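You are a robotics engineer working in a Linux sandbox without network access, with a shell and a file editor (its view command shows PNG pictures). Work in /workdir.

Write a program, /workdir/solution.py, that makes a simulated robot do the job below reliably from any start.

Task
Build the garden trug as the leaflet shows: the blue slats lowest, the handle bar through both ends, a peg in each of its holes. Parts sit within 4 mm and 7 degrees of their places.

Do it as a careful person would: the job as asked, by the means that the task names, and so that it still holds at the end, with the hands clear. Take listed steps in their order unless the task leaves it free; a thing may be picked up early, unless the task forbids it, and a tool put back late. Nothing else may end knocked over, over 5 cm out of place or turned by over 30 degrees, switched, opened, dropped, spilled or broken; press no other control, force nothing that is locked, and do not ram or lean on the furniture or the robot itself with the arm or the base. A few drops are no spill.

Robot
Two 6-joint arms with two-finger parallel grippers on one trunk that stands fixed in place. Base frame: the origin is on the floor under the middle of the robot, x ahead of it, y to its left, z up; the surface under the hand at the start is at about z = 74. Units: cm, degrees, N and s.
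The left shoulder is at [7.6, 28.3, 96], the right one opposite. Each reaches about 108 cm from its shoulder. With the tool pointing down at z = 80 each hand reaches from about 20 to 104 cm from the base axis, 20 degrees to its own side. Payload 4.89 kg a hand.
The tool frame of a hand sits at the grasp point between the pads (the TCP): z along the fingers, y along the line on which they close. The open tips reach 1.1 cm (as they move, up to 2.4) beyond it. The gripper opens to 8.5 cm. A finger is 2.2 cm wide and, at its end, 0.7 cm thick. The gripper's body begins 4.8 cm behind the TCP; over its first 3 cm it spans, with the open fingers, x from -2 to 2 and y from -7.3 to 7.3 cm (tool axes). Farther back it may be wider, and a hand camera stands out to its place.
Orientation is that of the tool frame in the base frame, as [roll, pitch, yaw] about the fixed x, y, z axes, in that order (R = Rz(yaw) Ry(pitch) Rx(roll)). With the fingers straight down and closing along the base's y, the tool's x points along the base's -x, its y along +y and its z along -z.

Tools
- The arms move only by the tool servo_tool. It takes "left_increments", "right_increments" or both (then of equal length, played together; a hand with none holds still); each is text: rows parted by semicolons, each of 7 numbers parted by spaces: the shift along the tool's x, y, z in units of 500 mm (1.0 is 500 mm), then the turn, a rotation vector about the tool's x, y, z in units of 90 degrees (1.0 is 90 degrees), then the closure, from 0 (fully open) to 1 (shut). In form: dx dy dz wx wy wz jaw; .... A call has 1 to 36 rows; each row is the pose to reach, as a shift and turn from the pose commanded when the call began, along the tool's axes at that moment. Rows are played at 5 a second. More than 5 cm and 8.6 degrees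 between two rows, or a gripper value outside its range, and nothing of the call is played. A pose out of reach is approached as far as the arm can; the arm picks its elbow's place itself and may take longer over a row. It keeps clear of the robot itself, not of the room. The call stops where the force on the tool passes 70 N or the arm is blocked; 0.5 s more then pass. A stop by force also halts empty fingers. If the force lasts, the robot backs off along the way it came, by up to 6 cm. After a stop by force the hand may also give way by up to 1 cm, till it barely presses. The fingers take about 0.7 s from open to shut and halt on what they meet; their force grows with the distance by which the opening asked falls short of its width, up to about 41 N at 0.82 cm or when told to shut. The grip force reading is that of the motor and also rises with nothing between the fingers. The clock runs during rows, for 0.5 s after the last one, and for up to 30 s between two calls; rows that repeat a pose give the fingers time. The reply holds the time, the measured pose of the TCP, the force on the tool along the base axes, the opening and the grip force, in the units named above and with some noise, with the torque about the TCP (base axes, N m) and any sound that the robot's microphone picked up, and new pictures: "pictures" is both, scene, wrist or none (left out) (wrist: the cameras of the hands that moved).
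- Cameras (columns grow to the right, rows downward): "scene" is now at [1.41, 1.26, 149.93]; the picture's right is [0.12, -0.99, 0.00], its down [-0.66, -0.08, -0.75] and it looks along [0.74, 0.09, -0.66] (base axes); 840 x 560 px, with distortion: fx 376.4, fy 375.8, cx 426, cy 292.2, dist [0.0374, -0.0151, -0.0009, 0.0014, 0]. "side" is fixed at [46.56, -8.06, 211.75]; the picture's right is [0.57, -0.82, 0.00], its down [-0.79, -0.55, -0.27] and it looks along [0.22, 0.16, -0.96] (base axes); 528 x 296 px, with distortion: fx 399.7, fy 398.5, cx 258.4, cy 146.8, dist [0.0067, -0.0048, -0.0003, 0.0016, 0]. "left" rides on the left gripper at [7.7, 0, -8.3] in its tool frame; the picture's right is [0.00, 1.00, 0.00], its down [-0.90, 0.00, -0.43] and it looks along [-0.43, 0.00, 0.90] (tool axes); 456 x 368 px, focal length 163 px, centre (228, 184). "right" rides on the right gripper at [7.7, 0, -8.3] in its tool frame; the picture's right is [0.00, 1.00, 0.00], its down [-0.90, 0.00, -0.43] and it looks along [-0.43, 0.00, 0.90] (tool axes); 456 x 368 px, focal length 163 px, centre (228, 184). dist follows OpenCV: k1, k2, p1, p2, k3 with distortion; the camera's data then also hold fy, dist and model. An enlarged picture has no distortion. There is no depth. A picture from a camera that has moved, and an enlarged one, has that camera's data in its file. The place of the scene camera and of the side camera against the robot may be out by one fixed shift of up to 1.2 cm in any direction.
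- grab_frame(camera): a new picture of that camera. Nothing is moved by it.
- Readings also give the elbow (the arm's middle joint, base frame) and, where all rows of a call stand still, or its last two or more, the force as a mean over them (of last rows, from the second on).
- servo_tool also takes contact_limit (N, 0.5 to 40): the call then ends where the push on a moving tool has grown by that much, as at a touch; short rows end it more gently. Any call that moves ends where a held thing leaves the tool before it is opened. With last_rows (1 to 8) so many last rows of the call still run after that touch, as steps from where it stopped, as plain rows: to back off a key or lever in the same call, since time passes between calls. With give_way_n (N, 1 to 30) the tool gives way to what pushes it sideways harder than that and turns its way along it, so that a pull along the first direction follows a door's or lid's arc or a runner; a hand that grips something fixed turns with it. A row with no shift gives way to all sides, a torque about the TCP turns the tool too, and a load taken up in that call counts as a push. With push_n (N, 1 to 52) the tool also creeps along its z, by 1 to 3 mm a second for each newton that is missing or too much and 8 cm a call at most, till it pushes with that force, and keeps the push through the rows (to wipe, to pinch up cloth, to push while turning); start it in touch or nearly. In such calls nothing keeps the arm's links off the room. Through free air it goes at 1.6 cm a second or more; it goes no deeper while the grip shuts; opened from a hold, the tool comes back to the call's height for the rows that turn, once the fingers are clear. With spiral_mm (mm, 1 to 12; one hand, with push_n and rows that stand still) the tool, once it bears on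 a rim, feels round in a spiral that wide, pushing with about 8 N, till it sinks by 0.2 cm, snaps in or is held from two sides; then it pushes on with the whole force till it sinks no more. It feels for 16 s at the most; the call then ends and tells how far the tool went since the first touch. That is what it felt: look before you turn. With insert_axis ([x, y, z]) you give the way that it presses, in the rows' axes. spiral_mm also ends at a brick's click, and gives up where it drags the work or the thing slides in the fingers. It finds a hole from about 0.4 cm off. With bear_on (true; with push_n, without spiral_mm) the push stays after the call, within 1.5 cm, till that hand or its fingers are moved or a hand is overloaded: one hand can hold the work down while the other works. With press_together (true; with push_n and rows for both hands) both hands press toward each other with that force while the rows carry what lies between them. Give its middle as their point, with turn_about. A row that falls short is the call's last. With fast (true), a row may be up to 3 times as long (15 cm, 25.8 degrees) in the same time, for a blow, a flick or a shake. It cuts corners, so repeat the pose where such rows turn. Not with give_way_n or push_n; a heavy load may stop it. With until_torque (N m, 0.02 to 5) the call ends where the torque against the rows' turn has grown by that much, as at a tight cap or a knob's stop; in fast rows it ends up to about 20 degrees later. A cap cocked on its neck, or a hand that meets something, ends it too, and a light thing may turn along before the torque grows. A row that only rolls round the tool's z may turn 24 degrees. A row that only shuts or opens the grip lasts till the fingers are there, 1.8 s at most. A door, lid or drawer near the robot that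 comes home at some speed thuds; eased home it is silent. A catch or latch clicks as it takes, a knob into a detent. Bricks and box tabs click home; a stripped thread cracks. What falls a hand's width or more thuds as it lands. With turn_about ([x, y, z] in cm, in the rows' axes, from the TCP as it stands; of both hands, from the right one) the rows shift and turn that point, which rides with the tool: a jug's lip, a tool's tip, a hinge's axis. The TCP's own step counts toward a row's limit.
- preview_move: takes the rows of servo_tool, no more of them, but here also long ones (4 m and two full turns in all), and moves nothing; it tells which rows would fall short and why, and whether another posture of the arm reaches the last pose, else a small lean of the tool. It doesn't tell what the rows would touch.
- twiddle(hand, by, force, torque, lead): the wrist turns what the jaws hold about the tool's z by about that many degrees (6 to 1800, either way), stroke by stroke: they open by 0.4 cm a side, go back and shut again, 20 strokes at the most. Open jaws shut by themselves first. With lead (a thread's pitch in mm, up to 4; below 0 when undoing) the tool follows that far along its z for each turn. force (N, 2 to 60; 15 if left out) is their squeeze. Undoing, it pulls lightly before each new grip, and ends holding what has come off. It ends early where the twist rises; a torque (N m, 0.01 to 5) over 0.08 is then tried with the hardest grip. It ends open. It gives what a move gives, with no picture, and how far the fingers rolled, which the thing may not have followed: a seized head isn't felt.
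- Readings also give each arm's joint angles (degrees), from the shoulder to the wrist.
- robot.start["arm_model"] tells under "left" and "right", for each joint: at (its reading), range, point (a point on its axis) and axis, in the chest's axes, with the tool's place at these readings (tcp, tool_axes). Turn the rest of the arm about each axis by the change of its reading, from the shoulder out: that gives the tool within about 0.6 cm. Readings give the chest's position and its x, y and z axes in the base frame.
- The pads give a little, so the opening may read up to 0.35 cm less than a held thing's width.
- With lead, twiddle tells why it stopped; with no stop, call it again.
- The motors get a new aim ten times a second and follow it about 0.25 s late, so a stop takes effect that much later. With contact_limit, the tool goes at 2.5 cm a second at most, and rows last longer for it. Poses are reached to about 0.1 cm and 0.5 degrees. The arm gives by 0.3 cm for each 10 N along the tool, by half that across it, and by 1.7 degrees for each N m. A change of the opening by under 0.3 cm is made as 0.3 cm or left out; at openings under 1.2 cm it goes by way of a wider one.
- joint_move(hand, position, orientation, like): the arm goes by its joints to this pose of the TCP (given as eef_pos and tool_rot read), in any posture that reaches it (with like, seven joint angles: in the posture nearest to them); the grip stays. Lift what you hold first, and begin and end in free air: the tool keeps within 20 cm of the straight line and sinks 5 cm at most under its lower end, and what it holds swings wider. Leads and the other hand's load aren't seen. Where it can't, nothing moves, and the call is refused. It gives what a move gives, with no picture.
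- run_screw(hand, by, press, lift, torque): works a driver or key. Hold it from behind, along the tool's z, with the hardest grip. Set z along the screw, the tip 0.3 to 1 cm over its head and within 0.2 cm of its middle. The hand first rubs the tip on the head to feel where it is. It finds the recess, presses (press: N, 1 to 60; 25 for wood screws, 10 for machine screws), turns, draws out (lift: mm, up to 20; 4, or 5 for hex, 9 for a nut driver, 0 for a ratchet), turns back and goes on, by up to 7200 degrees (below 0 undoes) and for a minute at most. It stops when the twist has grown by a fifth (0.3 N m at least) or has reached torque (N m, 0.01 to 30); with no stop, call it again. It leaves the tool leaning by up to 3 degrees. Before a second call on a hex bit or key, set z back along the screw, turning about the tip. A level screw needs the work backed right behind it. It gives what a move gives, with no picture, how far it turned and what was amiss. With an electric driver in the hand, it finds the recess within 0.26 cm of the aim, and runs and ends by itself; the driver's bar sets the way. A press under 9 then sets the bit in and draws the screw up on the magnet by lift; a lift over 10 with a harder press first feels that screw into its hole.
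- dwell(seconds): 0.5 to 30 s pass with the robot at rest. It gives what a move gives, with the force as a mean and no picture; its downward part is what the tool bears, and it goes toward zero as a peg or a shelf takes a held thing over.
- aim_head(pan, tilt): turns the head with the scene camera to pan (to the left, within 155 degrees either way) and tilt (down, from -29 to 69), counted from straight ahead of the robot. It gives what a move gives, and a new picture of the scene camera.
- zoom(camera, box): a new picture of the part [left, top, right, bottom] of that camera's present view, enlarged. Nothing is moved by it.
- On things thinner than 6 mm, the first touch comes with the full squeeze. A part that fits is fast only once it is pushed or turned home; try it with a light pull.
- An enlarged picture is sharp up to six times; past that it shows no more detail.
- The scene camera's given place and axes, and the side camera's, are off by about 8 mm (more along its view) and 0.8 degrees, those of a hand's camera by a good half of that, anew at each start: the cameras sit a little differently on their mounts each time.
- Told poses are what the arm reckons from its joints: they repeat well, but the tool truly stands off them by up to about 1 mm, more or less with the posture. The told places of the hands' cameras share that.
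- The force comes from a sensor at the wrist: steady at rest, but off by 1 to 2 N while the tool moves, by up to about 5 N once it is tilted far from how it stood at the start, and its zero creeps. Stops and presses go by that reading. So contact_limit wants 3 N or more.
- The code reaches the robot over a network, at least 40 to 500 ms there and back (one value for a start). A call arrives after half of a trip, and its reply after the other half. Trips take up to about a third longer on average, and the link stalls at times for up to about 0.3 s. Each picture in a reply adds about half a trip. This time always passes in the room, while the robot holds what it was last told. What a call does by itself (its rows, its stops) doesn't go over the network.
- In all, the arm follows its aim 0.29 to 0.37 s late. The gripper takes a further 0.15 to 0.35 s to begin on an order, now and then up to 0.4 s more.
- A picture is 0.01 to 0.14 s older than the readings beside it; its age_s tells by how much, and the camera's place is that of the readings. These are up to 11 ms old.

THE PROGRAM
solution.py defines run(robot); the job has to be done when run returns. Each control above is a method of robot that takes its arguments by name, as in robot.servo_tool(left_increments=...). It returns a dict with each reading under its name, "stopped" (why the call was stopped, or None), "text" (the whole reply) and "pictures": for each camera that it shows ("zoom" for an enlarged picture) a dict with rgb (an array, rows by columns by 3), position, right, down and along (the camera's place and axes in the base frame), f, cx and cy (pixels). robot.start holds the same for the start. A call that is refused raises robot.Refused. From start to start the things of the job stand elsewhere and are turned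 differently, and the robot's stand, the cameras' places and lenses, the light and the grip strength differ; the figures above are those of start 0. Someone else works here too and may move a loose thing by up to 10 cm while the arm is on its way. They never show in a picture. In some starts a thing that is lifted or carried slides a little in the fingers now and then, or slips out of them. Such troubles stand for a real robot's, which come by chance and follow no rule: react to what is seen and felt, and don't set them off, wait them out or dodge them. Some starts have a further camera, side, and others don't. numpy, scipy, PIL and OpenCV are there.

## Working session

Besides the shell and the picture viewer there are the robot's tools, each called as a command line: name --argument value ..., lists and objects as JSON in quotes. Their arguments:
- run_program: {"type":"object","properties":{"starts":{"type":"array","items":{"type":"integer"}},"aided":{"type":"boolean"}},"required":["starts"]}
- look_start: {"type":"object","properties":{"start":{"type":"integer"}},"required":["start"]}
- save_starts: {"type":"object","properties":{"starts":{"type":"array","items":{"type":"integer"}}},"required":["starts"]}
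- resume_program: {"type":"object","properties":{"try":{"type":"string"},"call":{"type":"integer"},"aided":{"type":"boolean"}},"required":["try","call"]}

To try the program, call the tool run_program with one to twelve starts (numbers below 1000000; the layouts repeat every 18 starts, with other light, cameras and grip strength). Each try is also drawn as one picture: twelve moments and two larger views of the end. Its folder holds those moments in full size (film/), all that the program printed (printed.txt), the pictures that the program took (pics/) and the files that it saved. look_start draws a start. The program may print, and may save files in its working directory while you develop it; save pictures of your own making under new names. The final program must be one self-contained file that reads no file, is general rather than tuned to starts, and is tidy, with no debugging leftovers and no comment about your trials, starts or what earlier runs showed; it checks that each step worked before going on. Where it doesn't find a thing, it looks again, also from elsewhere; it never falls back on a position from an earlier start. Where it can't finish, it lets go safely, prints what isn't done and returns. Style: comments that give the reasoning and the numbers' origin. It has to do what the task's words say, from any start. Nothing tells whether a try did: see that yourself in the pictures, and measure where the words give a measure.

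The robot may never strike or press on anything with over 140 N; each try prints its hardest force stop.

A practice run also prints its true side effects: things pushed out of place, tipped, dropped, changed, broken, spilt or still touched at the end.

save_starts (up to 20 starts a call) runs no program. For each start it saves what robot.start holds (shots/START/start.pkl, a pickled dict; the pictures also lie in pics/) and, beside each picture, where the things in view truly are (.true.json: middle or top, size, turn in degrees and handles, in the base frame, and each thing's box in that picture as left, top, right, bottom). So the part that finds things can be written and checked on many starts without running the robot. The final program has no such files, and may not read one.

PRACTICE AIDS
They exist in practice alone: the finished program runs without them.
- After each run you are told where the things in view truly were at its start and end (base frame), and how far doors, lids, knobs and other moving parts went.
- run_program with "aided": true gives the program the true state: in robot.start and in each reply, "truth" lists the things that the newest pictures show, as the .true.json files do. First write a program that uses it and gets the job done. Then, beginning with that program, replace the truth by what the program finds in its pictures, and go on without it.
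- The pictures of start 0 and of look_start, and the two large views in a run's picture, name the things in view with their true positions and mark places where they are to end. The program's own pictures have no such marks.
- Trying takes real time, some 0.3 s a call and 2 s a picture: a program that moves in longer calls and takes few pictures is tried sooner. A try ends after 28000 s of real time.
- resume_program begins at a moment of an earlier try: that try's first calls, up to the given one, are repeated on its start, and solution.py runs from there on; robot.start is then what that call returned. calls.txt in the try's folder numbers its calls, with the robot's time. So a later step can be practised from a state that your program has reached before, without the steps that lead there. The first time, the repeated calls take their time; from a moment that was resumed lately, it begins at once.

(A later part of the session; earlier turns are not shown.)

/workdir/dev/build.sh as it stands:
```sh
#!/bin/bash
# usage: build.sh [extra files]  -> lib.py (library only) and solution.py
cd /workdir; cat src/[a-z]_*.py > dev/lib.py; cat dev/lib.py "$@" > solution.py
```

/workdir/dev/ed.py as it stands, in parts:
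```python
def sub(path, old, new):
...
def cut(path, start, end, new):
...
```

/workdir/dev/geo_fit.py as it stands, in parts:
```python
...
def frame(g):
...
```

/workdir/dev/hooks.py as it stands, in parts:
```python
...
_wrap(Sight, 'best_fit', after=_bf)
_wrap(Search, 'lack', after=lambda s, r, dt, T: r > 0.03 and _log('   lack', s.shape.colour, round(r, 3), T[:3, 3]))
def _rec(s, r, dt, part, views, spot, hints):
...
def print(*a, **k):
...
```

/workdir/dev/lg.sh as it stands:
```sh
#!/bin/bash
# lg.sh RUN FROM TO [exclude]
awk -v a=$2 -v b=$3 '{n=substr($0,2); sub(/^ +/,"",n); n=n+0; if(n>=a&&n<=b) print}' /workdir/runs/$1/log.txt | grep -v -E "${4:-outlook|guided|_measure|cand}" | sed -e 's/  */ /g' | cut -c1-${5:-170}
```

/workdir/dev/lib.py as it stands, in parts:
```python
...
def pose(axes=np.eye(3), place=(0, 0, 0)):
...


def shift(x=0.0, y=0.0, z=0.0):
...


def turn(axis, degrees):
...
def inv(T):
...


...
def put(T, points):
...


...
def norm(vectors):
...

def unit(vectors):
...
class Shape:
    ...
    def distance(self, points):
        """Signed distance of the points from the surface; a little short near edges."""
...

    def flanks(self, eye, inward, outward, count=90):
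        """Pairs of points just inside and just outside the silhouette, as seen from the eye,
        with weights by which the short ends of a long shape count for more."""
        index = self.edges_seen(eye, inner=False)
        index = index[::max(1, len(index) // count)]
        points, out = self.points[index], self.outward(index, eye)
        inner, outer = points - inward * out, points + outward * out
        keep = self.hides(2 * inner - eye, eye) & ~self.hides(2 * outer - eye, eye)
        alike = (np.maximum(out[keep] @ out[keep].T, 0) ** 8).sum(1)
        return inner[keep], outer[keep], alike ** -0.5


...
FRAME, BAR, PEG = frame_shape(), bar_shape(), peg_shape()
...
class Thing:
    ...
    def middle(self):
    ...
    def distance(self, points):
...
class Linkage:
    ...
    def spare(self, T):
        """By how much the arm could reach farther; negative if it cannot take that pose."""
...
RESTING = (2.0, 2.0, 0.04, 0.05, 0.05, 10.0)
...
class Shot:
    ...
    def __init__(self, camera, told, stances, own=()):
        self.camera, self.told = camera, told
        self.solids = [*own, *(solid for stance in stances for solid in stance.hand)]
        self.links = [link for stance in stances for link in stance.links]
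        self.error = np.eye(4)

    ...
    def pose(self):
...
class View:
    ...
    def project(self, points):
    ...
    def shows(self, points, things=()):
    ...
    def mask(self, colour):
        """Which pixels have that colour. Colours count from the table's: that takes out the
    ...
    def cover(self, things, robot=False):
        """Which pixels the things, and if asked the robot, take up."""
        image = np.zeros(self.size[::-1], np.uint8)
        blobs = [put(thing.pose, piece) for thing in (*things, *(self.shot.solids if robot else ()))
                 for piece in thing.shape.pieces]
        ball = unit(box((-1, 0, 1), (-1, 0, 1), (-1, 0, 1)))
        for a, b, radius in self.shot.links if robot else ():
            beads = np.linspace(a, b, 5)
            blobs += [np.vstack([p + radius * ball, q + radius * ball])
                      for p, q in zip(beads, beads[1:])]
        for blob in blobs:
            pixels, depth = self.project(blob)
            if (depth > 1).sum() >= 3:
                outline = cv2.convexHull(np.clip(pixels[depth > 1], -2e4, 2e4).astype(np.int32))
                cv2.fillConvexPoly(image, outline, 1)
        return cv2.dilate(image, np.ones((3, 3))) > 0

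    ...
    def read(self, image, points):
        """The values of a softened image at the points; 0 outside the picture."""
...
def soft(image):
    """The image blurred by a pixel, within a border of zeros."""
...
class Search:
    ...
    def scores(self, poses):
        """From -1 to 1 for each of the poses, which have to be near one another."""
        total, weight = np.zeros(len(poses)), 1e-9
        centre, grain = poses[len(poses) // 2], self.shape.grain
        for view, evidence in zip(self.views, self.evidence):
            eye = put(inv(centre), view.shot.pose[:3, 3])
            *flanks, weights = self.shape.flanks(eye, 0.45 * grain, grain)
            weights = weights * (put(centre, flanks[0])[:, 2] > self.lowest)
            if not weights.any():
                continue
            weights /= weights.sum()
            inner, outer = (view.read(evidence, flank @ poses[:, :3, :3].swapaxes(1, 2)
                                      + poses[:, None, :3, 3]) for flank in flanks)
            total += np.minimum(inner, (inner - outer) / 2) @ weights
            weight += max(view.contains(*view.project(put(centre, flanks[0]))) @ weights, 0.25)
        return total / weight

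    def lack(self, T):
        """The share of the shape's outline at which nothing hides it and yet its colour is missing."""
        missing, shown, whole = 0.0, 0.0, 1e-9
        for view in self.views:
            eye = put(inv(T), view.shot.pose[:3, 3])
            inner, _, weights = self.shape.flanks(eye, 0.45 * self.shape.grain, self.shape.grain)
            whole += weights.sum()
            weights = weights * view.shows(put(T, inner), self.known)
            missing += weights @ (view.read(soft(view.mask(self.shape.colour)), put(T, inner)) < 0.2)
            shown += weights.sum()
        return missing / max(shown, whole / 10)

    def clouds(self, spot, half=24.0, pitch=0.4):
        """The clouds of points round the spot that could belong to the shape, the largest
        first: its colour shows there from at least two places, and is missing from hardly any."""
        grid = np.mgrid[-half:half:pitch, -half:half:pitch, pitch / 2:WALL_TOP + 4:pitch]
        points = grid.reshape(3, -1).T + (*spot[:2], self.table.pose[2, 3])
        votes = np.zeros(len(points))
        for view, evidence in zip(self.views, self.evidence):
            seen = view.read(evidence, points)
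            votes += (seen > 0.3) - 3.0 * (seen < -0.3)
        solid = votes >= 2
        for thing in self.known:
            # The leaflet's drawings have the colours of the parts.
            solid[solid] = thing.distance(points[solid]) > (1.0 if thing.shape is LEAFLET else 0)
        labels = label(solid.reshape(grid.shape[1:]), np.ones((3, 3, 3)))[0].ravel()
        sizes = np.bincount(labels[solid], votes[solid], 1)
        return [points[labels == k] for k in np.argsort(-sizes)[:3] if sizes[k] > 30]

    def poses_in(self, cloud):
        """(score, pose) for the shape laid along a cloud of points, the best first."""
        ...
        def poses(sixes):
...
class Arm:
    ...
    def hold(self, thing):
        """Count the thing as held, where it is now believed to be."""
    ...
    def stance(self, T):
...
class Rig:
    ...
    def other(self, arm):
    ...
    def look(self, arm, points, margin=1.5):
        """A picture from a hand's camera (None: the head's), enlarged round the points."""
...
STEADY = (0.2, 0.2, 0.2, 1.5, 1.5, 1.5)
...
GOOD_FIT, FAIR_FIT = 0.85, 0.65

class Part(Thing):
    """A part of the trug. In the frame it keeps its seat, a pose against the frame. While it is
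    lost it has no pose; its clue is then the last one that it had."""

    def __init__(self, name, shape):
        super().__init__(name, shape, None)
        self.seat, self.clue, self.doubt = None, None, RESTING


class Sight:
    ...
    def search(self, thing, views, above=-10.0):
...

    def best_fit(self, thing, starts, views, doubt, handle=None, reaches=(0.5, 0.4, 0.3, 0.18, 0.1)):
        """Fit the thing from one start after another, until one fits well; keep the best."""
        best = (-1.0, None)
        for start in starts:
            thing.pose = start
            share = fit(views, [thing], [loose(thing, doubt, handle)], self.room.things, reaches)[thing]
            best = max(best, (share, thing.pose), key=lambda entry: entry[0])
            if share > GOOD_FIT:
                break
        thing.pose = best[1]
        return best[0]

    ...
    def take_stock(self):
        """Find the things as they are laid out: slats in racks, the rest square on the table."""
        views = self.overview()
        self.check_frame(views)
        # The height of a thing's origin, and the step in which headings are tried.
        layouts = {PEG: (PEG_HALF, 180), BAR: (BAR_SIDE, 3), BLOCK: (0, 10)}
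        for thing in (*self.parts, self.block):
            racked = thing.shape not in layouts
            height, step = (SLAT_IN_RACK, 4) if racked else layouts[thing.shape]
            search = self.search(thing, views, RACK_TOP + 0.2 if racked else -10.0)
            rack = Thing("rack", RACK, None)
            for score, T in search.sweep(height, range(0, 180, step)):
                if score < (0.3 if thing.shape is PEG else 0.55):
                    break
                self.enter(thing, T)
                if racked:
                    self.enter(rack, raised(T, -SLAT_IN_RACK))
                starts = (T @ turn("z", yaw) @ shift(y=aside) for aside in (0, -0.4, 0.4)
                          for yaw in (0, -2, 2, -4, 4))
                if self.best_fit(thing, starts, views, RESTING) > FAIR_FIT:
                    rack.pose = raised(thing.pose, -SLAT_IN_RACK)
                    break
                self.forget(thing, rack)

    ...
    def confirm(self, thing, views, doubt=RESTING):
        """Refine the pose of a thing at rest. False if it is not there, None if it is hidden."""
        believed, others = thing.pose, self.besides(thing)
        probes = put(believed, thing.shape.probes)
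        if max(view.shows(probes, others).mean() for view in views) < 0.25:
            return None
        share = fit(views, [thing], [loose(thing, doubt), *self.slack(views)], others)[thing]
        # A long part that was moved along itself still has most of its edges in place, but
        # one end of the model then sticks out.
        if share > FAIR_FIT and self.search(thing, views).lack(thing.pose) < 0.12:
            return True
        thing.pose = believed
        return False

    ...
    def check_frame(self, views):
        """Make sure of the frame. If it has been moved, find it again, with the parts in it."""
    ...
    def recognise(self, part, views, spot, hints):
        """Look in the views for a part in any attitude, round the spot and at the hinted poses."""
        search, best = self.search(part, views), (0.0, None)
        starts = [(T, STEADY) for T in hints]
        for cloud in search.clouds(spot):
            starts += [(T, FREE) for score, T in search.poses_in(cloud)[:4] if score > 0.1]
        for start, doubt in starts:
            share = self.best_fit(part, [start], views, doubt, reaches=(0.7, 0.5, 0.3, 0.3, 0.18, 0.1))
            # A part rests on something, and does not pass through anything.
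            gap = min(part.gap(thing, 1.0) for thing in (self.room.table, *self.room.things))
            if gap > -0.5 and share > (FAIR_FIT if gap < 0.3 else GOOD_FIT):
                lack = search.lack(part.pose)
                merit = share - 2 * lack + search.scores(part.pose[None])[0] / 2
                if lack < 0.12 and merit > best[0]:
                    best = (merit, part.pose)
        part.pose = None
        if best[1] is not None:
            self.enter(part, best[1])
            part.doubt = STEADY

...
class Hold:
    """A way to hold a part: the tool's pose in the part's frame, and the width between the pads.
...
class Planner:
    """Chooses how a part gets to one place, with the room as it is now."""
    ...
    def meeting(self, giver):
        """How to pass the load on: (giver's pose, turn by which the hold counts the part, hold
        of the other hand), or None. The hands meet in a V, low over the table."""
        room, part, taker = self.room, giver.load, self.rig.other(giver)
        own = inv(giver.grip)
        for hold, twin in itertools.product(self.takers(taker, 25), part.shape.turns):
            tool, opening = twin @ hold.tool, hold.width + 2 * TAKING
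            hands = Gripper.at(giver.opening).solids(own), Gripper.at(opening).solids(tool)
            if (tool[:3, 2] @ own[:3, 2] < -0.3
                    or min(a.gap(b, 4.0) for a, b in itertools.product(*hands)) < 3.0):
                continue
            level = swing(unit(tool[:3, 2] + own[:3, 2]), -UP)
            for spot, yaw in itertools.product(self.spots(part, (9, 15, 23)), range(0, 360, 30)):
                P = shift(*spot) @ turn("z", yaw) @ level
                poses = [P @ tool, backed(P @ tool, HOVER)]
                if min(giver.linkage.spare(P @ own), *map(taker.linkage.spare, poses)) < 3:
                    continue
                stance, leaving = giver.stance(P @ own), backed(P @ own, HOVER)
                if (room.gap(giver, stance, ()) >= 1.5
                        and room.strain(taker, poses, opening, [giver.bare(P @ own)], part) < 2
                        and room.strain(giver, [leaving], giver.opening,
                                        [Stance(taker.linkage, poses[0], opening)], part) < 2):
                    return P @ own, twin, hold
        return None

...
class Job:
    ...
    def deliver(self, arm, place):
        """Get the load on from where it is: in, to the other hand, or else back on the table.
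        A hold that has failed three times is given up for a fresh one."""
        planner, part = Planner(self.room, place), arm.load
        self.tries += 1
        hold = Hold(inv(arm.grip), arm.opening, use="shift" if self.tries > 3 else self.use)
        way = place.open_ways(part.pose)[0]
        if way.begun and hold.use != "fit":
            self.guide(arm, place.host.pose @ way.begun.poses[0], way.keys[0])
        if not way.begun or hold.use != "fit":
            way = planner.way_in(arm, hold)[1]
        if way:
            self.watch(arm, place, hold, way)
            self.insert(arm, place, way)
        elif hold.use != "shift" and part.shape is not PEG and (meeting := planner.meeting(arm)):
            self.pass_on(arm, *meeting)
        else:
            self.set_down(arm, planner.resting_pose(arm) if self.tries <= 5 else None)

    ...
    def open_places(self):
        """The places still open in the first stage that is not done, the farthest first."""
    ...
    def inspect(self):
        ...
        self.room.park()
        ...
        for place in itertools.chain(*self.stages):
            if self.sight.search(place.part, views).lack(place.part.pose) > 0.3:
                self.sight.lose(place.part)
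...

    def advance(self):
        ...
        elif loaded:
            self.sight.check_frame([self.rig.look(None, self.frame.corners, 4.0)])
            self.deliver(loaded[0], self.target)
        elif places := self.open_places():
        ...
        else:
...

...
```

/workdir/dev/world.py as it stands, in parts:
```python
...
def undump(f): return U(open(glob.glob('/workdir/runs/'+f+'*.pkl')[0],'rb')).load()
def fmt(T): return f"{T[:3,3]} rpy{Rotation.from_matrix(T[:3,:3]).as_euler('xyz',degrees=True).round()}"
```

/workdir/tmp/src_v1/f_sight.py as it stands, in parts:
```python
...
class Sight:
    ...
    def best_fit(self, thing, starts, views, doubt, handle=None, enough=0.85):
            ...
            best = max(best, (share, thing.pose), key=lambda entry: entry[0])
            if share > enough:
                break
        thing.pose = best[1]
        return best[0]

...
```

View /workdir/tmp/a.jpg

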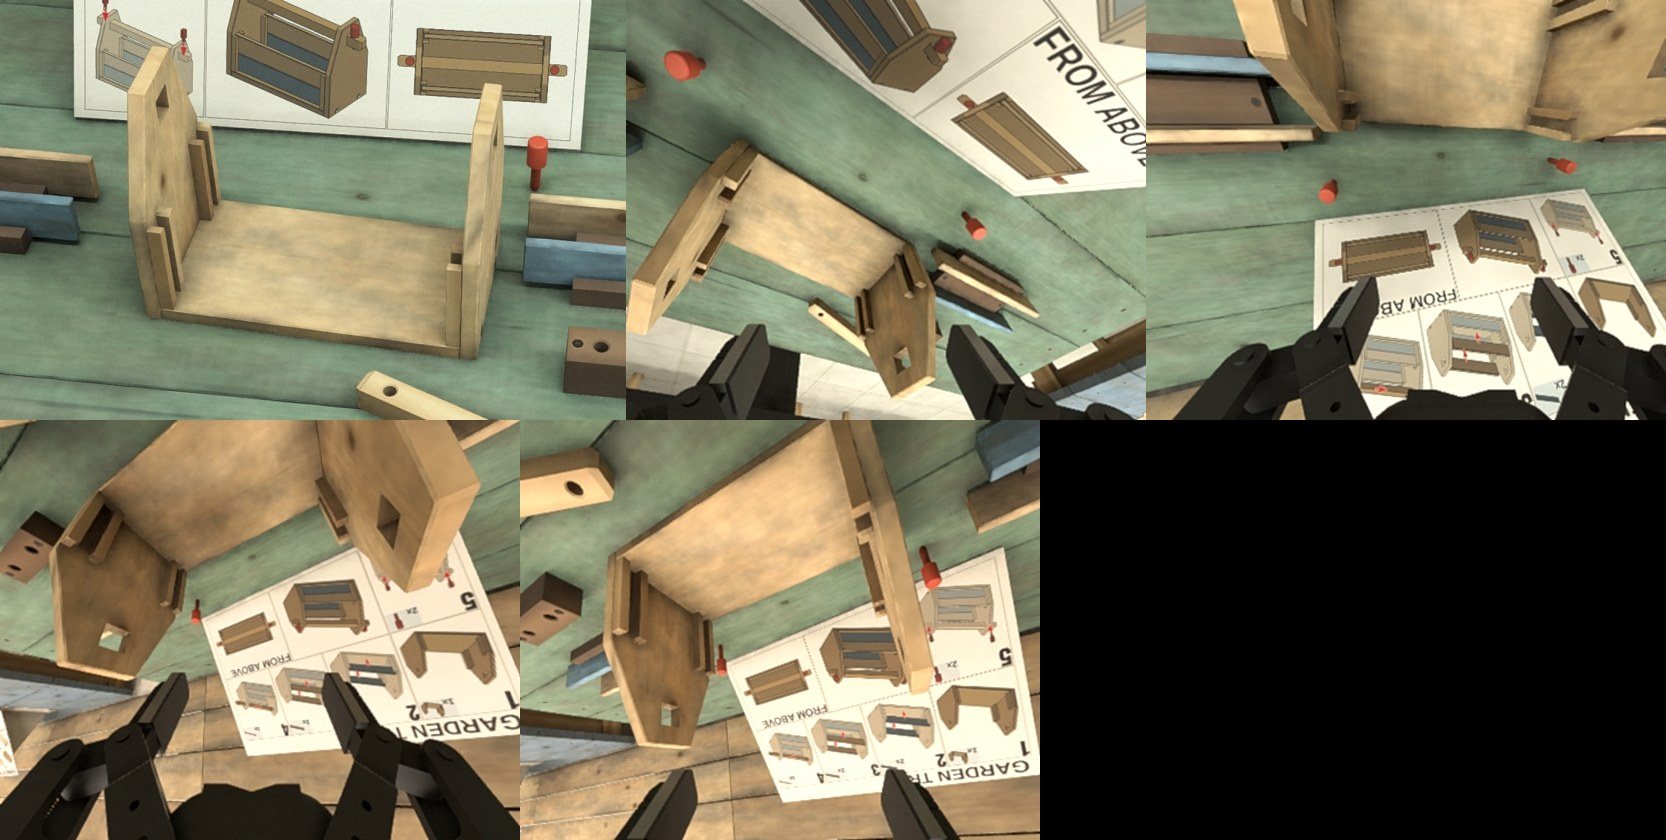

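```bash
cd /workdir/dev; cat > t_b.py <<'E'
from world import *
d=undump('011_start4/d0046');job=d['job'];part=d['part'];views=d['views'];s=job.sight
se=s.search(part,views)
print([ (t.name,fmt(t.pose)) for t in s.room.things if t.name in('leaflet','peg')])
P=np.array([[83.6,33.2,z] for z in (74.5,75.5,76.5,77,77.5,78,78.5)])
for v,e in zip(views,se.evidence):
    print(v.shot.camera.name,v.read(e,P),v.read(soft(v.mask('red')),P),v.shows(P,s.room.things), v.project(P[4])[0])
print(s.leaflet.distance(P))
print([ (len(c),c.mean(0)) for c in se.clouds(d['spot'])])
ims=[cv2.resize(((e[1:-1,1:-1]+1)*127).astype(np.uint8),(520,420)) for e in se.evidence]
cv2.imwrite('../tmp/a.jpg',np.vstack([np.hstack(ims[:3]),np.hstack(ims[3:]+[ims[0]*0])]))
E
python3 t_b.py
```

```text
[('leaflet', '[89.9 20.7 74.1] rpy[ -0.   0. -89.]'), ('peg', '[85.2  3.  76.5] rpy[ -0.  -0. -10.]')]
scene [0. 0. 0. 0. 0. 0. 0.] [0. 0. 0. 0. 0. 0. 0.] [False False False False False False False] [204.  183.2]
left [-0.  0.  0.  0.  0.  0.  0.] [1. 1. 1. 1. 1. 1. 1.] [ True  True  True  True  True  True  True] [51.  57.5]
left [-0.2  0.8  1.   1.   1.   1.   1. ] [0.4 0.9 1.  1.  1.  1.  1. ] [ True  True  True  True  True  True  True] [366.1 144. ]
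right [0. 0. 0. 0. 0. 0. 0.] [0. 0. 0. 0. 0. 0. 0.] [False False False False False False False] [337.5  84.6]
right [-0.1  0.9  1.   1.   1.   1.   1. ] [0.9 1.  1.  1.  1.  1.  1. ] [ True  True  True  True  True  True  True] [359.2 133.5]
[5.6 6.  6.5 6.7 6.9 7.1 7.4]
[(70, array([83.7, 33.2, 77.7]))]
```

View /workdir/tmp/a.jpg

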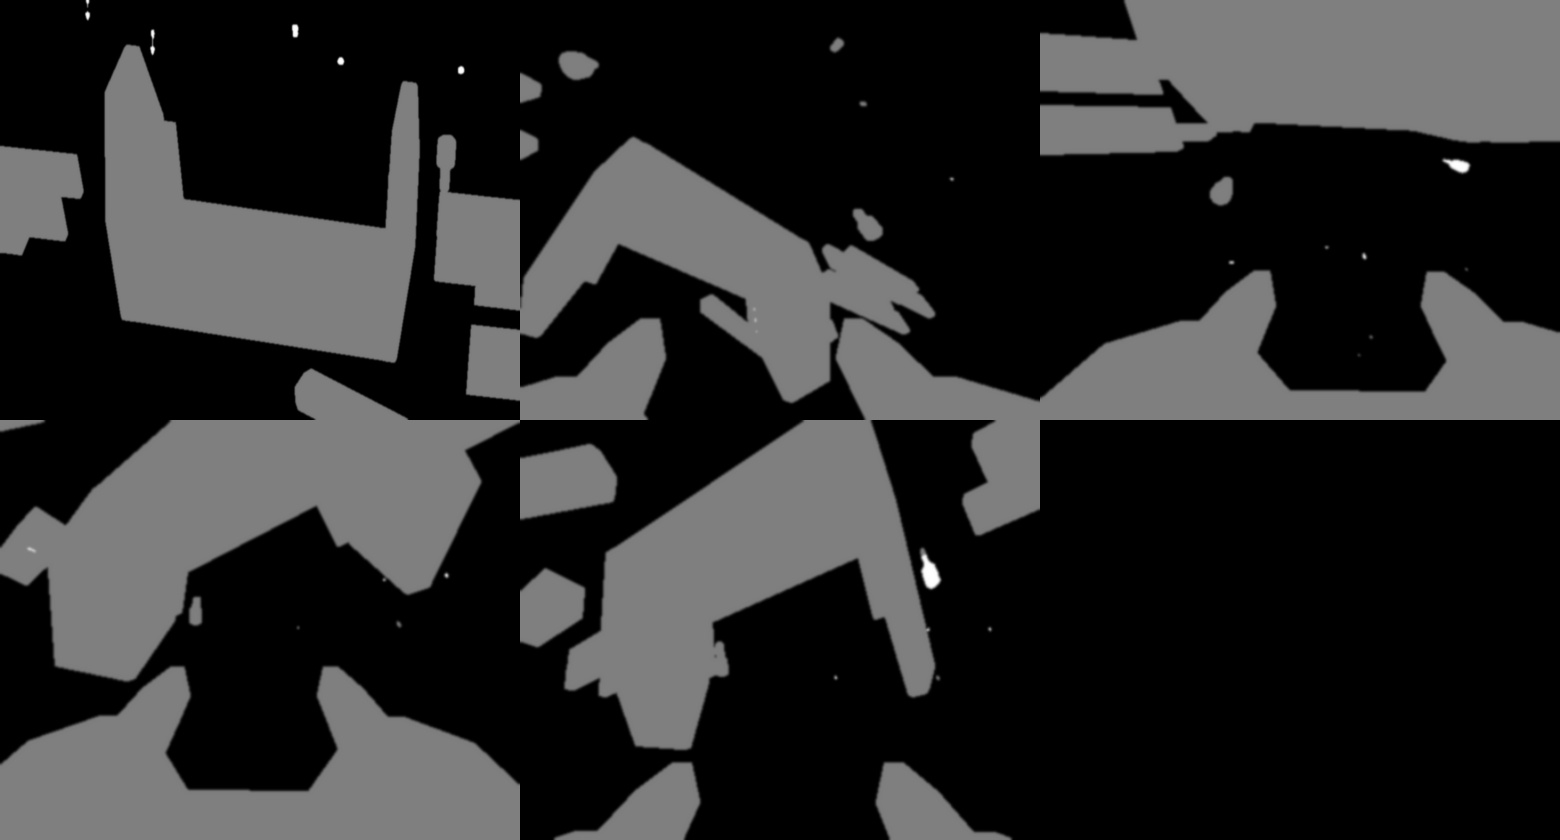

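```bash
cd /workdir/dev; cat > t_b.py <<'E'
from world import *
np.set_printoptions(precision=2)
d=undump('011_start4/d0046');job=d['job'];part=d['part'];views=d['views'];s=job.sight
se=s.search(part,views)
c=se.clouds(d['spot'])[0]
for sc,T in se.poses_in(c): print(round(sc,2),fmt(T))
T=shift(83.6,33.2,76.5);print(se.scores(T[None]))
for v,e in zip(views,se.evidence):
    i,o,w=PEG.flanks(put(inv(T),v.shot.pose[:3,3]),.18,.4);print(len(w),v.read(e,put(T,i)).mean(),v.read(e,put(T,o)).mean())
E
python3 t_b.py
```

```text
0.06 [83.69 33.24 76.48] rpy[ 4. -2.  0.]
0.06 [83.68 33.27 76.45] rpy[ 5. -1. -0.]
-0.05 [83.48 33.15 77.61] rpy[ 162.   -3. -179.]
-0.05 [83.49 33.12 77.66] rpy[176.  17. -94.]
-0.06 [83.54 32.63 78.01] rpy[-120.   -4.  -14.]
-0.07 [83.49 32.56 77.95] rpy[-127.   45.  -45.]
-0.08 [83.61 33.23 78.22] rpy[ 53.  -4. -12.]
-0.08 [82.96 33.05 77.98] rpy[ 175.   73. -175.]
-0.1 [84.27 33.28 77.78] rpy[  5. -71.   5.]
-0.1 [84.13 33.28 77.95] rpy[ 55. -47. -52.]
-0.16 [84.18 31.26 77.66] rpy[-71. -40.   4.]
-0.24 [82.05 34.4  77.77] rpy[81. 45. 47.]
[0.03]
99 0.0 0.0
78 -0.08979578 -0.99986863
95 0.06761283 -0.9976243
95 0.0 0.0
100 0.23062658 -0.9977196
```

```bash
cd /workdir/dev; cat > /tmp/e3.py <<'E'
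from ed import *
cut('c','''    def lack(self, T):''','''    def clouds(self''','''    def lack(self, T):
        """The share of the shape's outline at which nothing hides it, and yet the table or a part
        of another colour shows."""
        missing, shown, whole = 0.0, 0.0, 1e-9
        for view in self.views:
            inner, _, weights = self.shape.flanks(put(inv(T), view.shot.pose[:3, 3]))
            foreign = np.maximum(view.mask("table"), view.mask("parts")) > view.mask(self.shape.colour)
            whole += weights.sum()
            weights = weights * view.shows(put(T, inner), self.known)
            missing += weights @ (view.read(soft(foreign), put(T, inner)) > 0.7)
            shown += weights.sum()
        return missing / max(shown, whole / 10)

''')
sub('c','''        centre, grain = poses[len(poses) // 2], self.shape.grain
''','''        centre = poses[len(poses) // 2]
''')
sub('c','''            eye = put(inv(centre), view.shot.pose[:3, 3])
            *flanks, weights = self.shape.flanks(eye, 0.45 * grain, grain)
''','''            *flanks, weights = self.shape.flanks(put(inv(centre), view.shot.pose[:3, 3]))
''')
sub('a','''    def flanks(self, eye, inward, outward, count=90):''','''    def flanks(self, eye, count=90):''')
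sub('a','''        inner, outer = points - inward * out, points + outward * out
''','''        # Colours blur over about 3 mm.
        inner, outer = points - max(0.35, 0.45 * self.grain) * out, points + self.grain * out
''')
sub('c','''            pixels, depth = self.project(blob)
            if (depth > 1).sum() >= 3:
                outline = cv2.convexHull(np.clip(pixels[depth > 1], -2e4, 2e4).astype(np.int32))
                cv2.fillConvexPoly(image, outline, 1)
''','''            depth = self.project(blob)[1] - 1
            if (ahead := depth > 0).any():
                # What reaches behind the camera is cut off 1 cm before it.
                share = (depth[ahead, None] / (depth[ahead, None] - depth[~ahead]))[..., None]
                cuts = blob[ahead, None] * (1 - share) + blob[~ahead] * share
                pixels = self.project(np.vstack([blob[ahead], *cuts]))[0]
                cv2.fillConvexPoly(image, cv2.convexHull(pixels.astype(np.int32)), 1)
''')
sub('c','''        self.links = [link for stance in stances for link in stance.links]
''','''        # The caps of the joints stand out of the links' model by up to 1.5 cm.
        self.links = [(a, b, radius + 1.5) for stance in stances for a, b, radius in stance.links]
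''')
sub('f','''for score, T in search.poses_in(cloud)[:4] if score > 0.1]''','''for score, T in search.poses_in(cloud)[:4] if score > 0]''')
E
PYTHONPATH=. python3 /tmp/e3.py; ./build.sh; python3 t_b.py 2>&1 | head -4; cat > t_c.py <<'E'
from world import *
np.set_printoptions(precision=2)
for f in sorted(glob.glob('/workdir/runs/'+sys.argv[1]+'*/d*_rec.pkl')):
    d=undump(f[14:-4]);job=d['job'];part=d['part'];views=d['views'];s=job.sight
    out=[]
    for t in s.room.things:
        if t.name in('rack','leaflet','block'): continue
        se=s.search(t,views);out.append(f"{t.name[:2]} {se.lack(t.pose):.2f}/{se.lack(t.pose@shift(2 if t.shape is not PEG else .6)):.2f}")
    ab=[f"{s.search(part,views).lack(p.pose):.2f}" for st in job.stages for p in st if p.shape is part.shape and p.part is None]
    t0=time.time();s.recognise(part,views,d['spot'],d['hints'])
    print(f[14:],' '.join(out),'ABSENT',ab,'=>',part.name,part.pose is not None and fmt(part.pose),round(time.time()-t0),flush=True)
E
python3 t_c.py 011
```

```text
0.52 [83.64 33.18 76.6 ] rpy[ 3. -2. -0.]
0.51 [83.64 33.18 76.62] rpy[ 2. -2. -0.]
0.51 [83.63 33.15 76.63] rpy[ 2. -2. -3.]
0.27 [83.74 32.95 78.91] rpy[ 170.   -1. -180.]
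011_start1/d0045_rec.pkl fr 0.00/0.24 bl 0.01/0.09 bl 0.00/0.55 ba 0.00/0.30 pl 0.00/0.09 pl 0.00/0.54 pe 0.00/0.13 ABSENT ['0.00', '0.25'] => peg False 0
011_start1/d0056_rec.pkl fr 0.00/0.01 bl 0.00/0.00 bl 0.00/0.18 ba 0.00/0.00 pl 0.00/0.00 pl 0.00/0.25 pe 0.13/0.26 ABSENT ['0.99', '0.00'] => peg False 0
011_start1/d0067_rec.pkl fr 0.00/0.41 bl 0.01/0.25 bl 0.00/0.00 ba 0.00/0.42 pl 0.00/0.23 pl 0.00/0.00 pe 0.00/0.00 ABSENT ['0.00', '0.00'] => peg False 0
011_start1/d0079_rec.pkl fr 0.00/0.15 bl 0.00/0.00 bl 0.00/0.21 ba 0.01/0.04 pl 0.00/0.00 pl 0.00/0.28 pe 0.41/0.45 ABSENT ['0.89', '0.80'] => peg False 2
011_start1/d0091_rec.pkl fr 0.00/0.17 bl 0.00/0.19 bl 0.00/0.00 ba 0.00/0.31 pl 0.00/0.18 pl 0.00/0.14 pe 0.09/0.16 ABSENT ['0.91', '0.77'] => peg False 0
011_start14/d0079_rec.pkl fr 0.13/0.35 bl 0.21/0.53 ba 0.00/0.00 pl 0.00/0.30 pl 0.00/0.18 pe 0.01/0.34 pe 0.04/0.29 ABSENT ['0.00', '0.95'] => blue slat [91.03 21.17 77.07] rpy[ 0. -0. 79.] 5
011_start4/d0046_rec.pkl fr 0.00/0.18 bl 0.00/0.00 bl 0.07/0.20 ba 0.00/0.51 pl 0.00/0.00 pl 0.00/0.26 pe 0.07/0.33 ABSENT ['0.00', '0.91'] => peg [83.66 33.2  76.46] rpy[ 0. -0.  2.] 2
011_start4/d0058_rec.pkl fr 0.00/0.04 bl 0.00/0.00 bl 0.02/0.19 ba 0.00/0.04 pl 0.00/0.00 pl 0.00/0.19 pe 0.08/0.31 ABSENT ['0.66', '0.97'] => peg False 0
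011_start4/d0069_rec.pkl fr 0.00/0.34 bl 0.00/0.16 bl 0.00/0.00 ba 0.00/0.00 pl 0.00/0.19 pl 0.00/0.00 pe 0.54/0.59 ABSENT ['0.34', '0.23'] => peg False 4
011_start4/d0081_rec.pkl fr 0.00/0.10 bl 0.00/0.00 bl 0.02/0.23 ba 0.00/0.19 pl 0.00/0.00 pl 0.00/0.32 pe 0.15/0.26 ABSENT ['0.81', '0.93'] => peg False 0
011_start4/d0092_rec.pkl fr 0.00/0.31 bl 0.00/0.19 bl 0.00/0.00 ba 0.00/0.27 pl 0.00/0.25 pl 0.00/0.00 pe 0.37/0.47 ABSENT ['0.65', '0.80'] => peg False 0
011_start4/d0153_rec.pkl fr 0.00/0.11 bl 0.03/0.03 ba 0.11/0.30 pl 0.00/0.00 pl 0.00/0.19 pe 0.13/0.20 ABSENT ['0.97'] => blue slat [62.49  3.66 76.02] rpy[ 91.  -8. 158.] 7
011_start4/d0192_rec.pkl fr 0.00/0.18 bl 0.00/0.08 ba 0.00/0.27 pl 0.00/0.17 pl 0.00/0.13 pe 0.36/0.16 ABSENT ['0.94'] => blue slat [53.97 21.94 74.45] rpy[90.  0. 90.] 2
011_start4/d0339_rec.pkl fr 0.00/0.09 bl 0.05/0.04 pl 0.00/0.00 pl 0.00/0.00 pe 0.00/0.00 bl 0.00/0.00 ABSENT ['0.06'] => bar [56.1   5.78 75.  ] rpy[   0.   -0. -113.] 8
011_start5/d0111_rec.pkl fr 0.00/0.05 bl 0.01/0.02 bl 0.01/0.01 ba 0.00/0.00 pl 0.00/0.00 pe 0.14/0.39 ABSENT ['0.18', '0.11'] => plain slat [ 79.37 -12.55  76.59] rpy[-179.   -0.  -90.] 7
011_start5/d0123_rec.pkl fr 0.00/0.09 bl 0.09/0.01 bl 0.00/0.00 ba 0.00/0.09 pl 0.00/0.00 pe 0.14/0.33 pl 0.00/0.17 ABSENT ['0.78', '0.87'] => peg [82.97 -4.74 76.55] rpy[ 0. -1.  3.] 3
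011_start7/d0044_rec.pkl fr 0.00/0.31 bl 0.00/0.00 ba 0.00/0.28 pl 0.00/0.08 pl 0.00/0.23 pe 0.00/0.00 ABSENT ['0.85', '0.99'] => blue slat [74.61 37.44 76.57] rpy[-0.  0. 90.] 3
011_start7/d0055_rec.pkl fr 0.00/0.15 bl 0.07/0.24 ba 0.00/0.01 pl 0.00/0.37 pl 0.00/0.00 pe 0.13/0.27 bl 0.06/0.00 ABSENT ['0.93', '0.98'] => peg [83.13  1.26 76.61] rpy[-2. -0.  4.] 2
011_start7/d0213_rec.pkl fr 0.00/0.25 bl 0.01/0.14 pl 0.00/0.03 pl 0.00/0.00 pe 0.13/0.39 bl 0.06/0.24 pe 0.42/0.64 ABSENT ['0.11'] => bar [59.79 10.1  75.  ] rpy[   2.   -0. -104.] 8
011_start9/d0099_rec.pkl fr 0.01/0.14 bl 0.01/0.01 ba 0.00/0.00 pl 0.00/0.00 pe 0.12/0.35 pe 0.04/0.40 ABSENT ['1.00'] => blue slat [89.71 -7.89 76.53] rpy[-180.   -0.  -90.] 3
011_start9/d0110_rec.pkl fr 0.00/0.04 bl 0.01/0.02 ba 0.00/0.00 pl 0.00/0.00 pe 0.07/0.38 pe 0.00/0.29 bl 0.00/0.22 ABSENT ['0.34', '0.04'] => plain slat [94.43 -7.56 76.55] rpy[-1. -0. 90.] 7
011_start9/d0265_rec.pkl fr 0.00/0.30 bl 0.09/0.55 pl 0.00/0.00 pe 0.13/0.34 pe 0.92/0.77 bl 0.18/0.37 pl 0.00/0.08 ABSENT ['0.25'] => bar [72.29 30.95 74.97] rpy[ -0.   0. -89.] 7
011_start9/d0394_rec.pkl fr 0.00/0.21 bl 0.01/0.02 pl 0.00/0.00 pe 0.30/0.57 pe 0.15/0.55 pl 0.00/0.09 ba 0.00/0.07 ABSENT ['0.13'] => blue slat [86.2  15.8  77.12] rpy[ 11.   0. -82.] 3
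011_start9/d0408_rec.pkl fr 0.00/0.20 bl 0.00/0.00 pl 0.00/0.00 pe 0.27/0.57 pe 0.19/0.47 pl 0.00/0.06 ba 0.00/0.11 ABSENT ['0.14'] => blue slat [86.23 15.82 77.11] rpy[ 11.  -1. -83.] 3
011_start9/d0419_rec.pkl fr 0.00/0.19 bl 0.00/0.00 pl 0.00/0.00 pe 0.04/0.43 pe 0.12/0.24 pl 0.00/0.06 ba 0.00/0.13 ABSENT ['0.23'] => blue slat [85.87 17.73 77.19] rpy[ 12.   0. -82.] 7
011_start9/d0433_rec.pkl fr 0.00/0.26 bl 0.02/0.10 pl 0.00/0.07 pe 0.12/0.34 pe 0.00/0.12 pl 0.00/0.09 ba 0.00/0.03 ABSENT ['0.14'] => blue slat [86.41 16.94 77.11] rpy[-0. -0. 97.] 3
011_start9/d0447_rec.pkl fr 0.00/0.19 bl 0.00/0.01 pl 0.00/0.00 pe 0.25/0.53 pe 0.02/0.45 pl 0.00/0.05 ba 0.00/0.12 ABSENT ['0.11'] => blue slat [86.28 15.99 77.  ] rpy[ 10.  -0. -83.] 3
```

```bash
cd /workdir/dev; cat > /tmp/e4.py <<'E'
from ed import *
cut('c','''    def lack(self, T):''','''    def clouds(self''','''    def lack(self, T):
        """The share of the shape's outline at which nothing hides it, and yet what lies behind it
        shows: the table, or a known thing of another colour."""
        missing, shown, whole = 0.0, 0.0, 1e-9
        for view in self.views:
            inner, _, weights = self.shape.flanks(put(inv(T), view.shot.pose[:3, 3]))
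            behind = np.where(view.cover(self.known), np.maximum(view.mask("table"), view.mask("parts")),
                              view.mask("table"))
            whole += weights.sum()
            weights = weights * view.shows(put(T, inner), self.known)
            missing += weights @ (view.read(soft(behind > view.mask(self.shape.colour)),
                                            put(T, inner)) > 0.7)
            shown += weights.sum()
        return missing / max(shown, whole / 10)

''')
E
PYTHONPATH=. python3 /tmp/e4.py; ./build.sh; cat > t_c.py <<'E'
from world import *
np.set_printoptions(precision=2)
def presence(se,T):
    a=b=1e-9
    for v in se.views:
        i,_,w=se.shape.flanks(put(inv(T),v.shot.pose[:3,3]));w=w*v.shows(put(T,i),se.known)
        a+=w@(v.read(soft(v.mask(se.shape.colour)),put(T,i))>0.3);b+=w.sum()
    return a/b
def stat(s,t,T,views):
    old=t.pose;sh=s.best_fit(t,[T],views,STEADY,reaches=(0.7,0.5,0.3,0.3,0.18,0.1));se=s.search(t,views)
    r=f"{t.name[:2]} {sh:.2f},{se.lack(t.pose):.2f},{presence(se,t.pose):.2f}";t.pose=old;return r
for f in sorted(glob.glob('/workdir/runs/'+sys.argv[1]+'*/d*_rec.pkl'))[int(sys.argv[2])::2]:
    d=undump(f[14:-4]);job=d['job'];part=d['part'];views=d['views'];s=job.sight
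    out=[stat(s,t,t.pose,views) for t in list(s.room.things) if t.name not in('rack','leaflet','block','frame') and norm(t.middle[:2]-d['spot'])<22]
    ab=[]
    for p in job.open_places():
        if norm(p.pose[:2,3]-d['spot'])<25: ab.append(stat(s,Part(p.name[2:],p.shape),p.pose,views))
    print(f[17:-8],' '.join(out),'  ABSENT',ab,flush=True)
E
(python3 t_c.py 011 0 > /tmp/r1 & python3 t_c.py 011 1 > /tmp/r2; wait); sort /tmp/r1 /tmp/r2
```

```text
_start1/d0045    ABSENT ['bl 0.29,0.93,0.00', 'bl 0.24,0.96,0.00']
_start1/d0056 bl 0.97,0.00,1.00 pl 0.96,0.00,0.99 pe 0.99,0.00,0.88   ABSENT []
_start1/d0067 bl 0.94,0.02,0.91 pl 0.96,0.00,0.97   ABSENT []
_start1/d0079 bl 0.94,0.00,0.99 ba 0.97,0.00,0.91   ABSENT ['bl 0.30,0.98,0.00', 'bl 0.36,1.00,0.00']
_start1/d0091 bl 0.93,0.00,0.99 ba 0.99,0.00,0.92 pl 0.95,0.00,0.95   ABSENT ['bl 0.40,0.94,0.00']
_start14/d0079 pe 0.93,0.00,0.95   ABSENT ['bl 0.93,0.00,0.91', 'bl 0.37,0.90,0.00']
_start4/d0046 pe 0.98,0.00,0.90   ABSENT ['bl 0.30,0.98,0.00', 'bl 0.25,0.92,0.00']
_start4/d0058 bl 0.96,0.00,0.93 pl 0.94,0.00,0.99 pe 1.00,0.00,0.91   ABSENT []
_start4/d0069 bl 0.94,0.00,0.89 pl 0.95,0.00,1.00   ABSENT []
_start4/d0081 bl 0.94,0.00,0.98 ba 0.90,0.00,0.99   ABSENT ['bl 0.35,0.99,0.00', 'bl 0.27,0.97,0.00']
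_start4/d0092 bl 0.94,0.00,0.96   ABSENT ['bl 0.32,1.00,0.00']
_start4/d0153 bl 0.95,0.01,0.83 ba 0.82,0.00,0.85 pl 0.94,0.00,0.99 pe 0.99,0.00,0.88   ABSENT ['bl 0.36,1.00,0.00']
_start4/d0192    ABSENT ['bl 0.29,0.93,0.00']
_start4/d0339 pl 0.96,0.00,1.00 bl 0.98,0.01,0.89   ABSENT ['e  0.29,0.03,0.73']
_start5/d0111    ABSENT []
_start5/d0123 bl 0.76,0.06,0.91 pl 0.97,0.00,1.00   ABSENT ['pl 0.61,0.26,0.62', 'pl 0.82,0.32,0.67']
_start7/d0044 pl 0.92,0.00,1.00   ABSENT []
_start7/d0055    ABSENT ['bl 0.38,0.88,0.00', 'bl 0.37,0.76,0.00']
_start7/d0213 bl 0.99,0.03,0.91 pl 0.97,0.00,1.00 pl 0.90,0.00,1.00 pe 0.98,0.00,0.79 bl 0.99,0.02,0.82   ABSENT ['e  0.43,0.10,0.78']
_start9/d0099 pe 0.98,0.00,0.92   ABSENT ['bl 0.34,1.00,0.00']
_start9/d0110 pe 0.96,0.00,1.00 bl 0.96,0.00,1.00   ABSENT []
_start9/d0265 pe 0.97,0.00,0.81 bl 0.97,0.05,0.79 pl 0.94,0.00,1.00   ABSENT ['e  0.28,0.28,0.61']
_start9/d0394 bl 0.88,0.03,0.68 pl 0.98,0.00,1.00 pe 0.97,0.25,0.72 pe 0.96,0.18,0.79 pl 0.95,0.00,1.00 ba 0.98,0.00,1.00   ABSENT ['bl 0.99,0.09,0.73']
_start9/d0408 bl 0.85,0.02,0.70 pl 0.92,0.00,1.00 pe 0.97,0.25,0.72 pe 0.99,0.15,0.85 pl 0.93,0.00,1.00 ba 0.98,0.00,1.00   ABSENT ['bl 0.99,0.12,0.71']
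_start9/d0419 bl 0.83,0.10,0.71 pl 0.89,0.00,1.00 pe 0.98,0.03,0.96 pe 1.00,0.03,0.90 pl 0.93,0.00,1.00 ba 0.94,0.00,1.00   ABSENT ['bl 1.00,0.08,0.77']
_start9/d0433 bl 0.82,0.02,0.76 pl 0.93,0.00,1.00 pe 0.99,0.12,0.87 pe 1.00,0.00,1.00 pl 0.94,0.00,1.00 ba 0.98,0.00,1.00   ABSENT ['bl 0.99,0.04,0.82']
_start9/d0447 bl 0.86,0.02,0.70 pl 0.92,0.00,1.00 pe 0.99,0.15,0.79 pe 0.98,0.10,0.90 pl 0.95,0.00,1.00 ba 0.98,0.00,1.00   ABSENT ['bl 1.00,0.13,0.74']
```

```bash
cd /workdir; grep -h take_stock runs/011_start5/log.txt runs/011_start7/log.txt | sed -e 's/  */ /g' | cut -c1-150;  dev/lg.sh 011_start5 33 111 'outlook|guided|_measure|measured|cand' | head -30
```

```text
[ 31 87s] best_fit take_stock blue slat 0.98 [74.63 42.41 76.56] rpy[-0. -0. 90.] o005_take_stock.jpg cpu 0.1
[ 31 87s] best_fit take_stock blue slat 0.94 [ 74.62 -12.57 76.56] rpy[-0. 0. 90.] o006_take_stock.jpg cpu 0.1
[ 31 87s] best_fit take_stock bar 0.98 [54.95 21.37 75.04] rpy[-0. 0. 87.7] o007_take_stock.jpg cpu 0.1
[ 31 87s] best_fit take_stock plain slat 0.97 [79.4 42.41 76.56] rpy[ 0. -0. 90.3] o008_take_stock.jpg cpu 0.1
[ 31 87s] best_fit take_stock plain slat 0.9 [ 78.52 -12.65 76.56] rpy[ 0. 0. 89.9] o009_take_stock.jpg cpu 0.1
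[ 31 87s] best_fit take_stock peg 1.0 [64.25 8.29 76.56] rpy[ 0. -0. -1.] o010_take_stock.jpg cpu 0.1
[ 31 87s] best_fit take_stock peg 0.91 [82.99 -4.77 76.56] rpy[ 0. 0. -13.] o011_take_stock.jpg cpu 0.1
[ 31 87s] best_fit take_stock block 1.0 [ 66.03 -10.08 74.05] rpy[-0. 0. 90.] o012_take_stock.jpg cpu 0.1
[ 30 78s] best_fit take_stock blue slat 0.97 [ 74.61 -17.55 76.56] rpy[-0. 0. 90.] o004_take_stock.jpg cpu 0.1
[ 30 78s] best_fit take_stock blue slat 0.98 [74.65 37.43 76.55] rpy[ 0. -0. 90.] o005_take_stock.jpg cpu 0.1
[ 30 78s] best_fit take_stock bar 0.99 [60.8 19.73 75.03] rpy[-0. 0. 76.] o006_take_stock.jpg cpu 0.1
[ 30 78s] best_fit take_stock plain slat 0.95 [ 79.4 -17.53 76.55] rpy[ 0. -0. 89.9] o007_take_stock.jpg cpu 0.1
[ 30 78s] best_fit take_stock plain slat 0.96 [79.41 37.4 76.55] rpy[ 0. -0. 90.2] o008_take_stock.jpg cpu 0.1
[ 30 78s] best_fit take_stock peg 1.0 [60.71 -2.2 76.55] rpy[ 0. -0. -12.5] o009_take_stock.jpg cpu 0.1
[ 30 78s] best_fit take_stock block 1.0 [ 66.03 -15.06 74.04] rpy[-0. 0. 90.] o010_take_stock.jpg cpu 0.1
[ 34 87s] lack red 0.102 [82.95 -4.75 76.56]
[ 34 87s] plan blue slat [74.58 42.41 76.56] -> [83.31 16.25 77.16] 4.37 left fit [2. 0. 1.99] rpy[180. 0. 180.] direct cpu 0.8
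[ 34 87s] plan blue slat [ 74.55 -12.53 76.56] -> [83.31 16.25 77.16] 4.95 left fit [2. 0. 1.99] rpy[180. 0. 180.] direct cpu 1.0
[ 40 124s] fit o013_confirm.jpg blue slat 0.99 d0.06 [74.6 42.47 76.56] rpy[-0. -0. 90.]
[ 43 135s] took left 0.88 [ 0.6 -0.5 -0.1]
[ 44 138s] route left [[85.0, 44.0, 88.0], [89.0, 29.0, 93.0], [83.0, 14.0, 93.0]] cpu 1.0
[ 64 180s] fit o016_confirm.jpg blue slat 0.92 d0.10 [83.33 16.3 77.2 ] rpy[ -1.1 -0. -86.5]
[ 64 180s] lack blue 0.037 [83.33 16.3 77.2 ]
[ 64 180s] SEATED blue slat [-0. 0. 0.04 1.1 0.07 0.25]
[ 69 194s] lack red 0.102 [82.95 -4.75 76.56]
[ 69 194s] plan blue slat [ 74.54 -12.53 76.57] -> [73.94 15.73 77.15] 4.92 left fit [2. 0. 1.99] rpy[180. 0. 180.] direct cpu 1.3
[ 69 194s] NO VIEW right [ 45.03 -48.05 107.99] rpy[179.7 0. 179.9] cpu 1.1
[ 74 209s] fit o017_confirm.jpg blue slat 0.96 d0.05 [ 74.57 -12.52 76.56] rpy[-0. -0. 90.]
[ 77 219s] took left 0.88 [ 0.7 -0.2 -0.1]
[ 78 222s] route left [[65.0, 7.0, 88.0], [74.0, 14.0, 93.0]] cpu 0.5
[ 95 257s] fit o020_confirm.jpg blue slat 0.97 d0.05 [73.92 15.76 77.16] rpy[ 0.2 0.2 -86.7]
[ 95 257s] SEATED blue slat [-0.02 0. -0.02 -0.1 -0.11 0.1 ]
[ 99 265s] fit o021_confirm.jpg plain slat 0.72 d0.07 [ 78.5 -12.63 76.55] rpy[ 0. 0. 89.9]
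[ 99 265s] lack wood 0.227 [ 78.5 -12.63 76.55]
[ 99 265s] lose plain slat [ 78.5 -12.56 76.56] rpy[ 0. 0. 89.9]
[ 99 265s] lack red 0.276 [82.96 -4.75 76.56]
[ 99 265s] lose peg [82.95 -4.75 76.56] rpy[ 0. 0. -14.1]
[111 308s] lack wood 0.427 [83.36 16.2 81.14]
[111 308s] lack wood 0.118 [ 80.04 -12.59 76.66]
[111 308s] RECOGNISE plain slat [ 78.5 -12.56] [ 79.37 -12.55 76.59] rpy[-179.1 -0. -90.1] o022_recognise.jpg cpu 8.0
```

```bash
cd /workdir/dev; cat > /tmp/e5.py <<'E'
from ed import *
sub('f','''    def best_fit(self, thing, starts, views, doubt, handle=None, reaches=(0.5, 0.4, 0.3, 0.18, 0.1)):
        """Fit the thing from one start after another, until one fits well; keep the best."""''','''    def best_fit(self, thing, starts, views, doubt, handle=None, enough=GOOD_FIT,
                 reaches=(0.5, 0.4, 0.3, 0.18, 0.1)):
        """Fit the thing from one start after another, till one fits well enough; keep the best."""''')
sub('f','''            if share > GOOD_FIT:
                break
        thing.pose = best[1]''','''            if share > enough:
                break
        thing.pose = best[1]''')
sub('f','''                starts = (T @ turn("z", yaw) @ shift(y=aside) for aside in (0, -0.4, 0.4)
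                          for yaw in (0, -2, 2, -4, 4))
                if self.best_fit(thing, starts, views, RESTING) > FAIR_FIT:''','''                # A racked slat shows so few edges that it fits well even a thickness off.
                starts = (T @ turn("z", yaw) @ shift(y=aside) for yaw in (0, -2.5, 2.5)
                          for aside in (0, -0.45, 0.45, -0.9, 0.9))
                if self.best_fit(thing, starts, views, RESTING, enough=0.96) > FAIR_FIT:''')
sub('f','''        if share > FAIR_FIT and self.search(thing, views).lack(thing.pose) < 0.12:''','''        if share > FAIR_FIT and self.search(thing, views).lack(thing.pose) < most_lack(thing):''')
sub('f','''                merit = share - 2 * lack + search.scores(part.pose[None])[0] / 2
                if lack < 0.12 and merit > best[0]:''','''                merit = share - lack + search.scores(part.pose[None])[0] / 2 + 0.1 * (doubt is STEADY)
                if lack < most_lack(part) and merit > best[0]:''')
sub('f','''

class Part(Thing):''','''

def most_lack(thing):
    """How much of a thing's colour may be missing: a peg's thin shank blurs into its background."""
    return 0.4 if thing.shape is PEG else 0.15


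class Part(Thing):''')
sub('h','''.lack(place.part.pose) > 0.3:''','''.lack(place.part.pose) > 0.45:''')
sub('h','''            self.sight.check_frame([self.rig.look(None, self.frame.corners, 4.0)])
            self.deliver(loaded[0], self.target)''','''            self.deliver(loaded[0], self.target)''')
sub('h','''        hold = Hold(inv(arm.grip), arm.opening, use="shift" if self.tries > 3 else self.use)
''','''        hold = Hold(inv(arm.grip), arm.opening, use="shift" if self.tries > 3 else self.use)
        if hold.use != "shift":
            self.sight.check_frame([self.rig.look(None, self.frame.corners, 4.0)])
''')
sub('g','''                if min(giver.linkage.spare(P @ own), *map(taker.linkage.spare, poses)) < 3:
                    continue
''','''                # The arms must not cross.
                wrists = unit(put(P @ tool, (0, 0, -20)) - put(P @ own, (0, 0, -20)))
                if (wrists @ unit(taker.linkage.base - giver.linkage.base) < 0.4
                        or min(giver.linkage.spare(P @ own), *map(taker.linkage.spare, poses)) < 3):
                    continue
''')
sub('f','''        if max(view.shows(probes, others).mean() for view in views) < 0.25:''','''        if max(view.shows(probes, others).mean() for view in views) < 0.3:''')
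sub('/workdir/dev/hooks.py','r > 0.03 and','r > 0.08 and')
E
PYTHONPATH=. python3 /tmp/e5.py; ./build.sh dev/debug.py dev/hooks.py; python3 t_plan.py 1 9 14;  cat > t_a.py <<'E'
from world import *
d=undump('011_start4/d0166');job=d['job'];arm=d['arm'];oth=job.rig.other(arm)
m=Planner(job.room,job.target).meeting(oth);print(fmt(m[0]),fmt(m[2].tool))
E
python3 t_a.py
```

```text
1 [86.  20.8] -112 ['5l', '7l', '5l', '14r>pass', '3r', '5l', '5r'] 14
9 [91.1 17.6] -83 ['12l', '14r>pass', '10l', '16r>pass', '3l', '7r', '5l'] 16
14 [86.4 22. ] -101 ['5l', '7l', '5l', '14r>pass', '4r', '4l', '5l'] 19
[59.4 12.6 84.4] rpy[135.   0.  30.] [-0.  0.  2.] rpy[180.   0. 180.]
```

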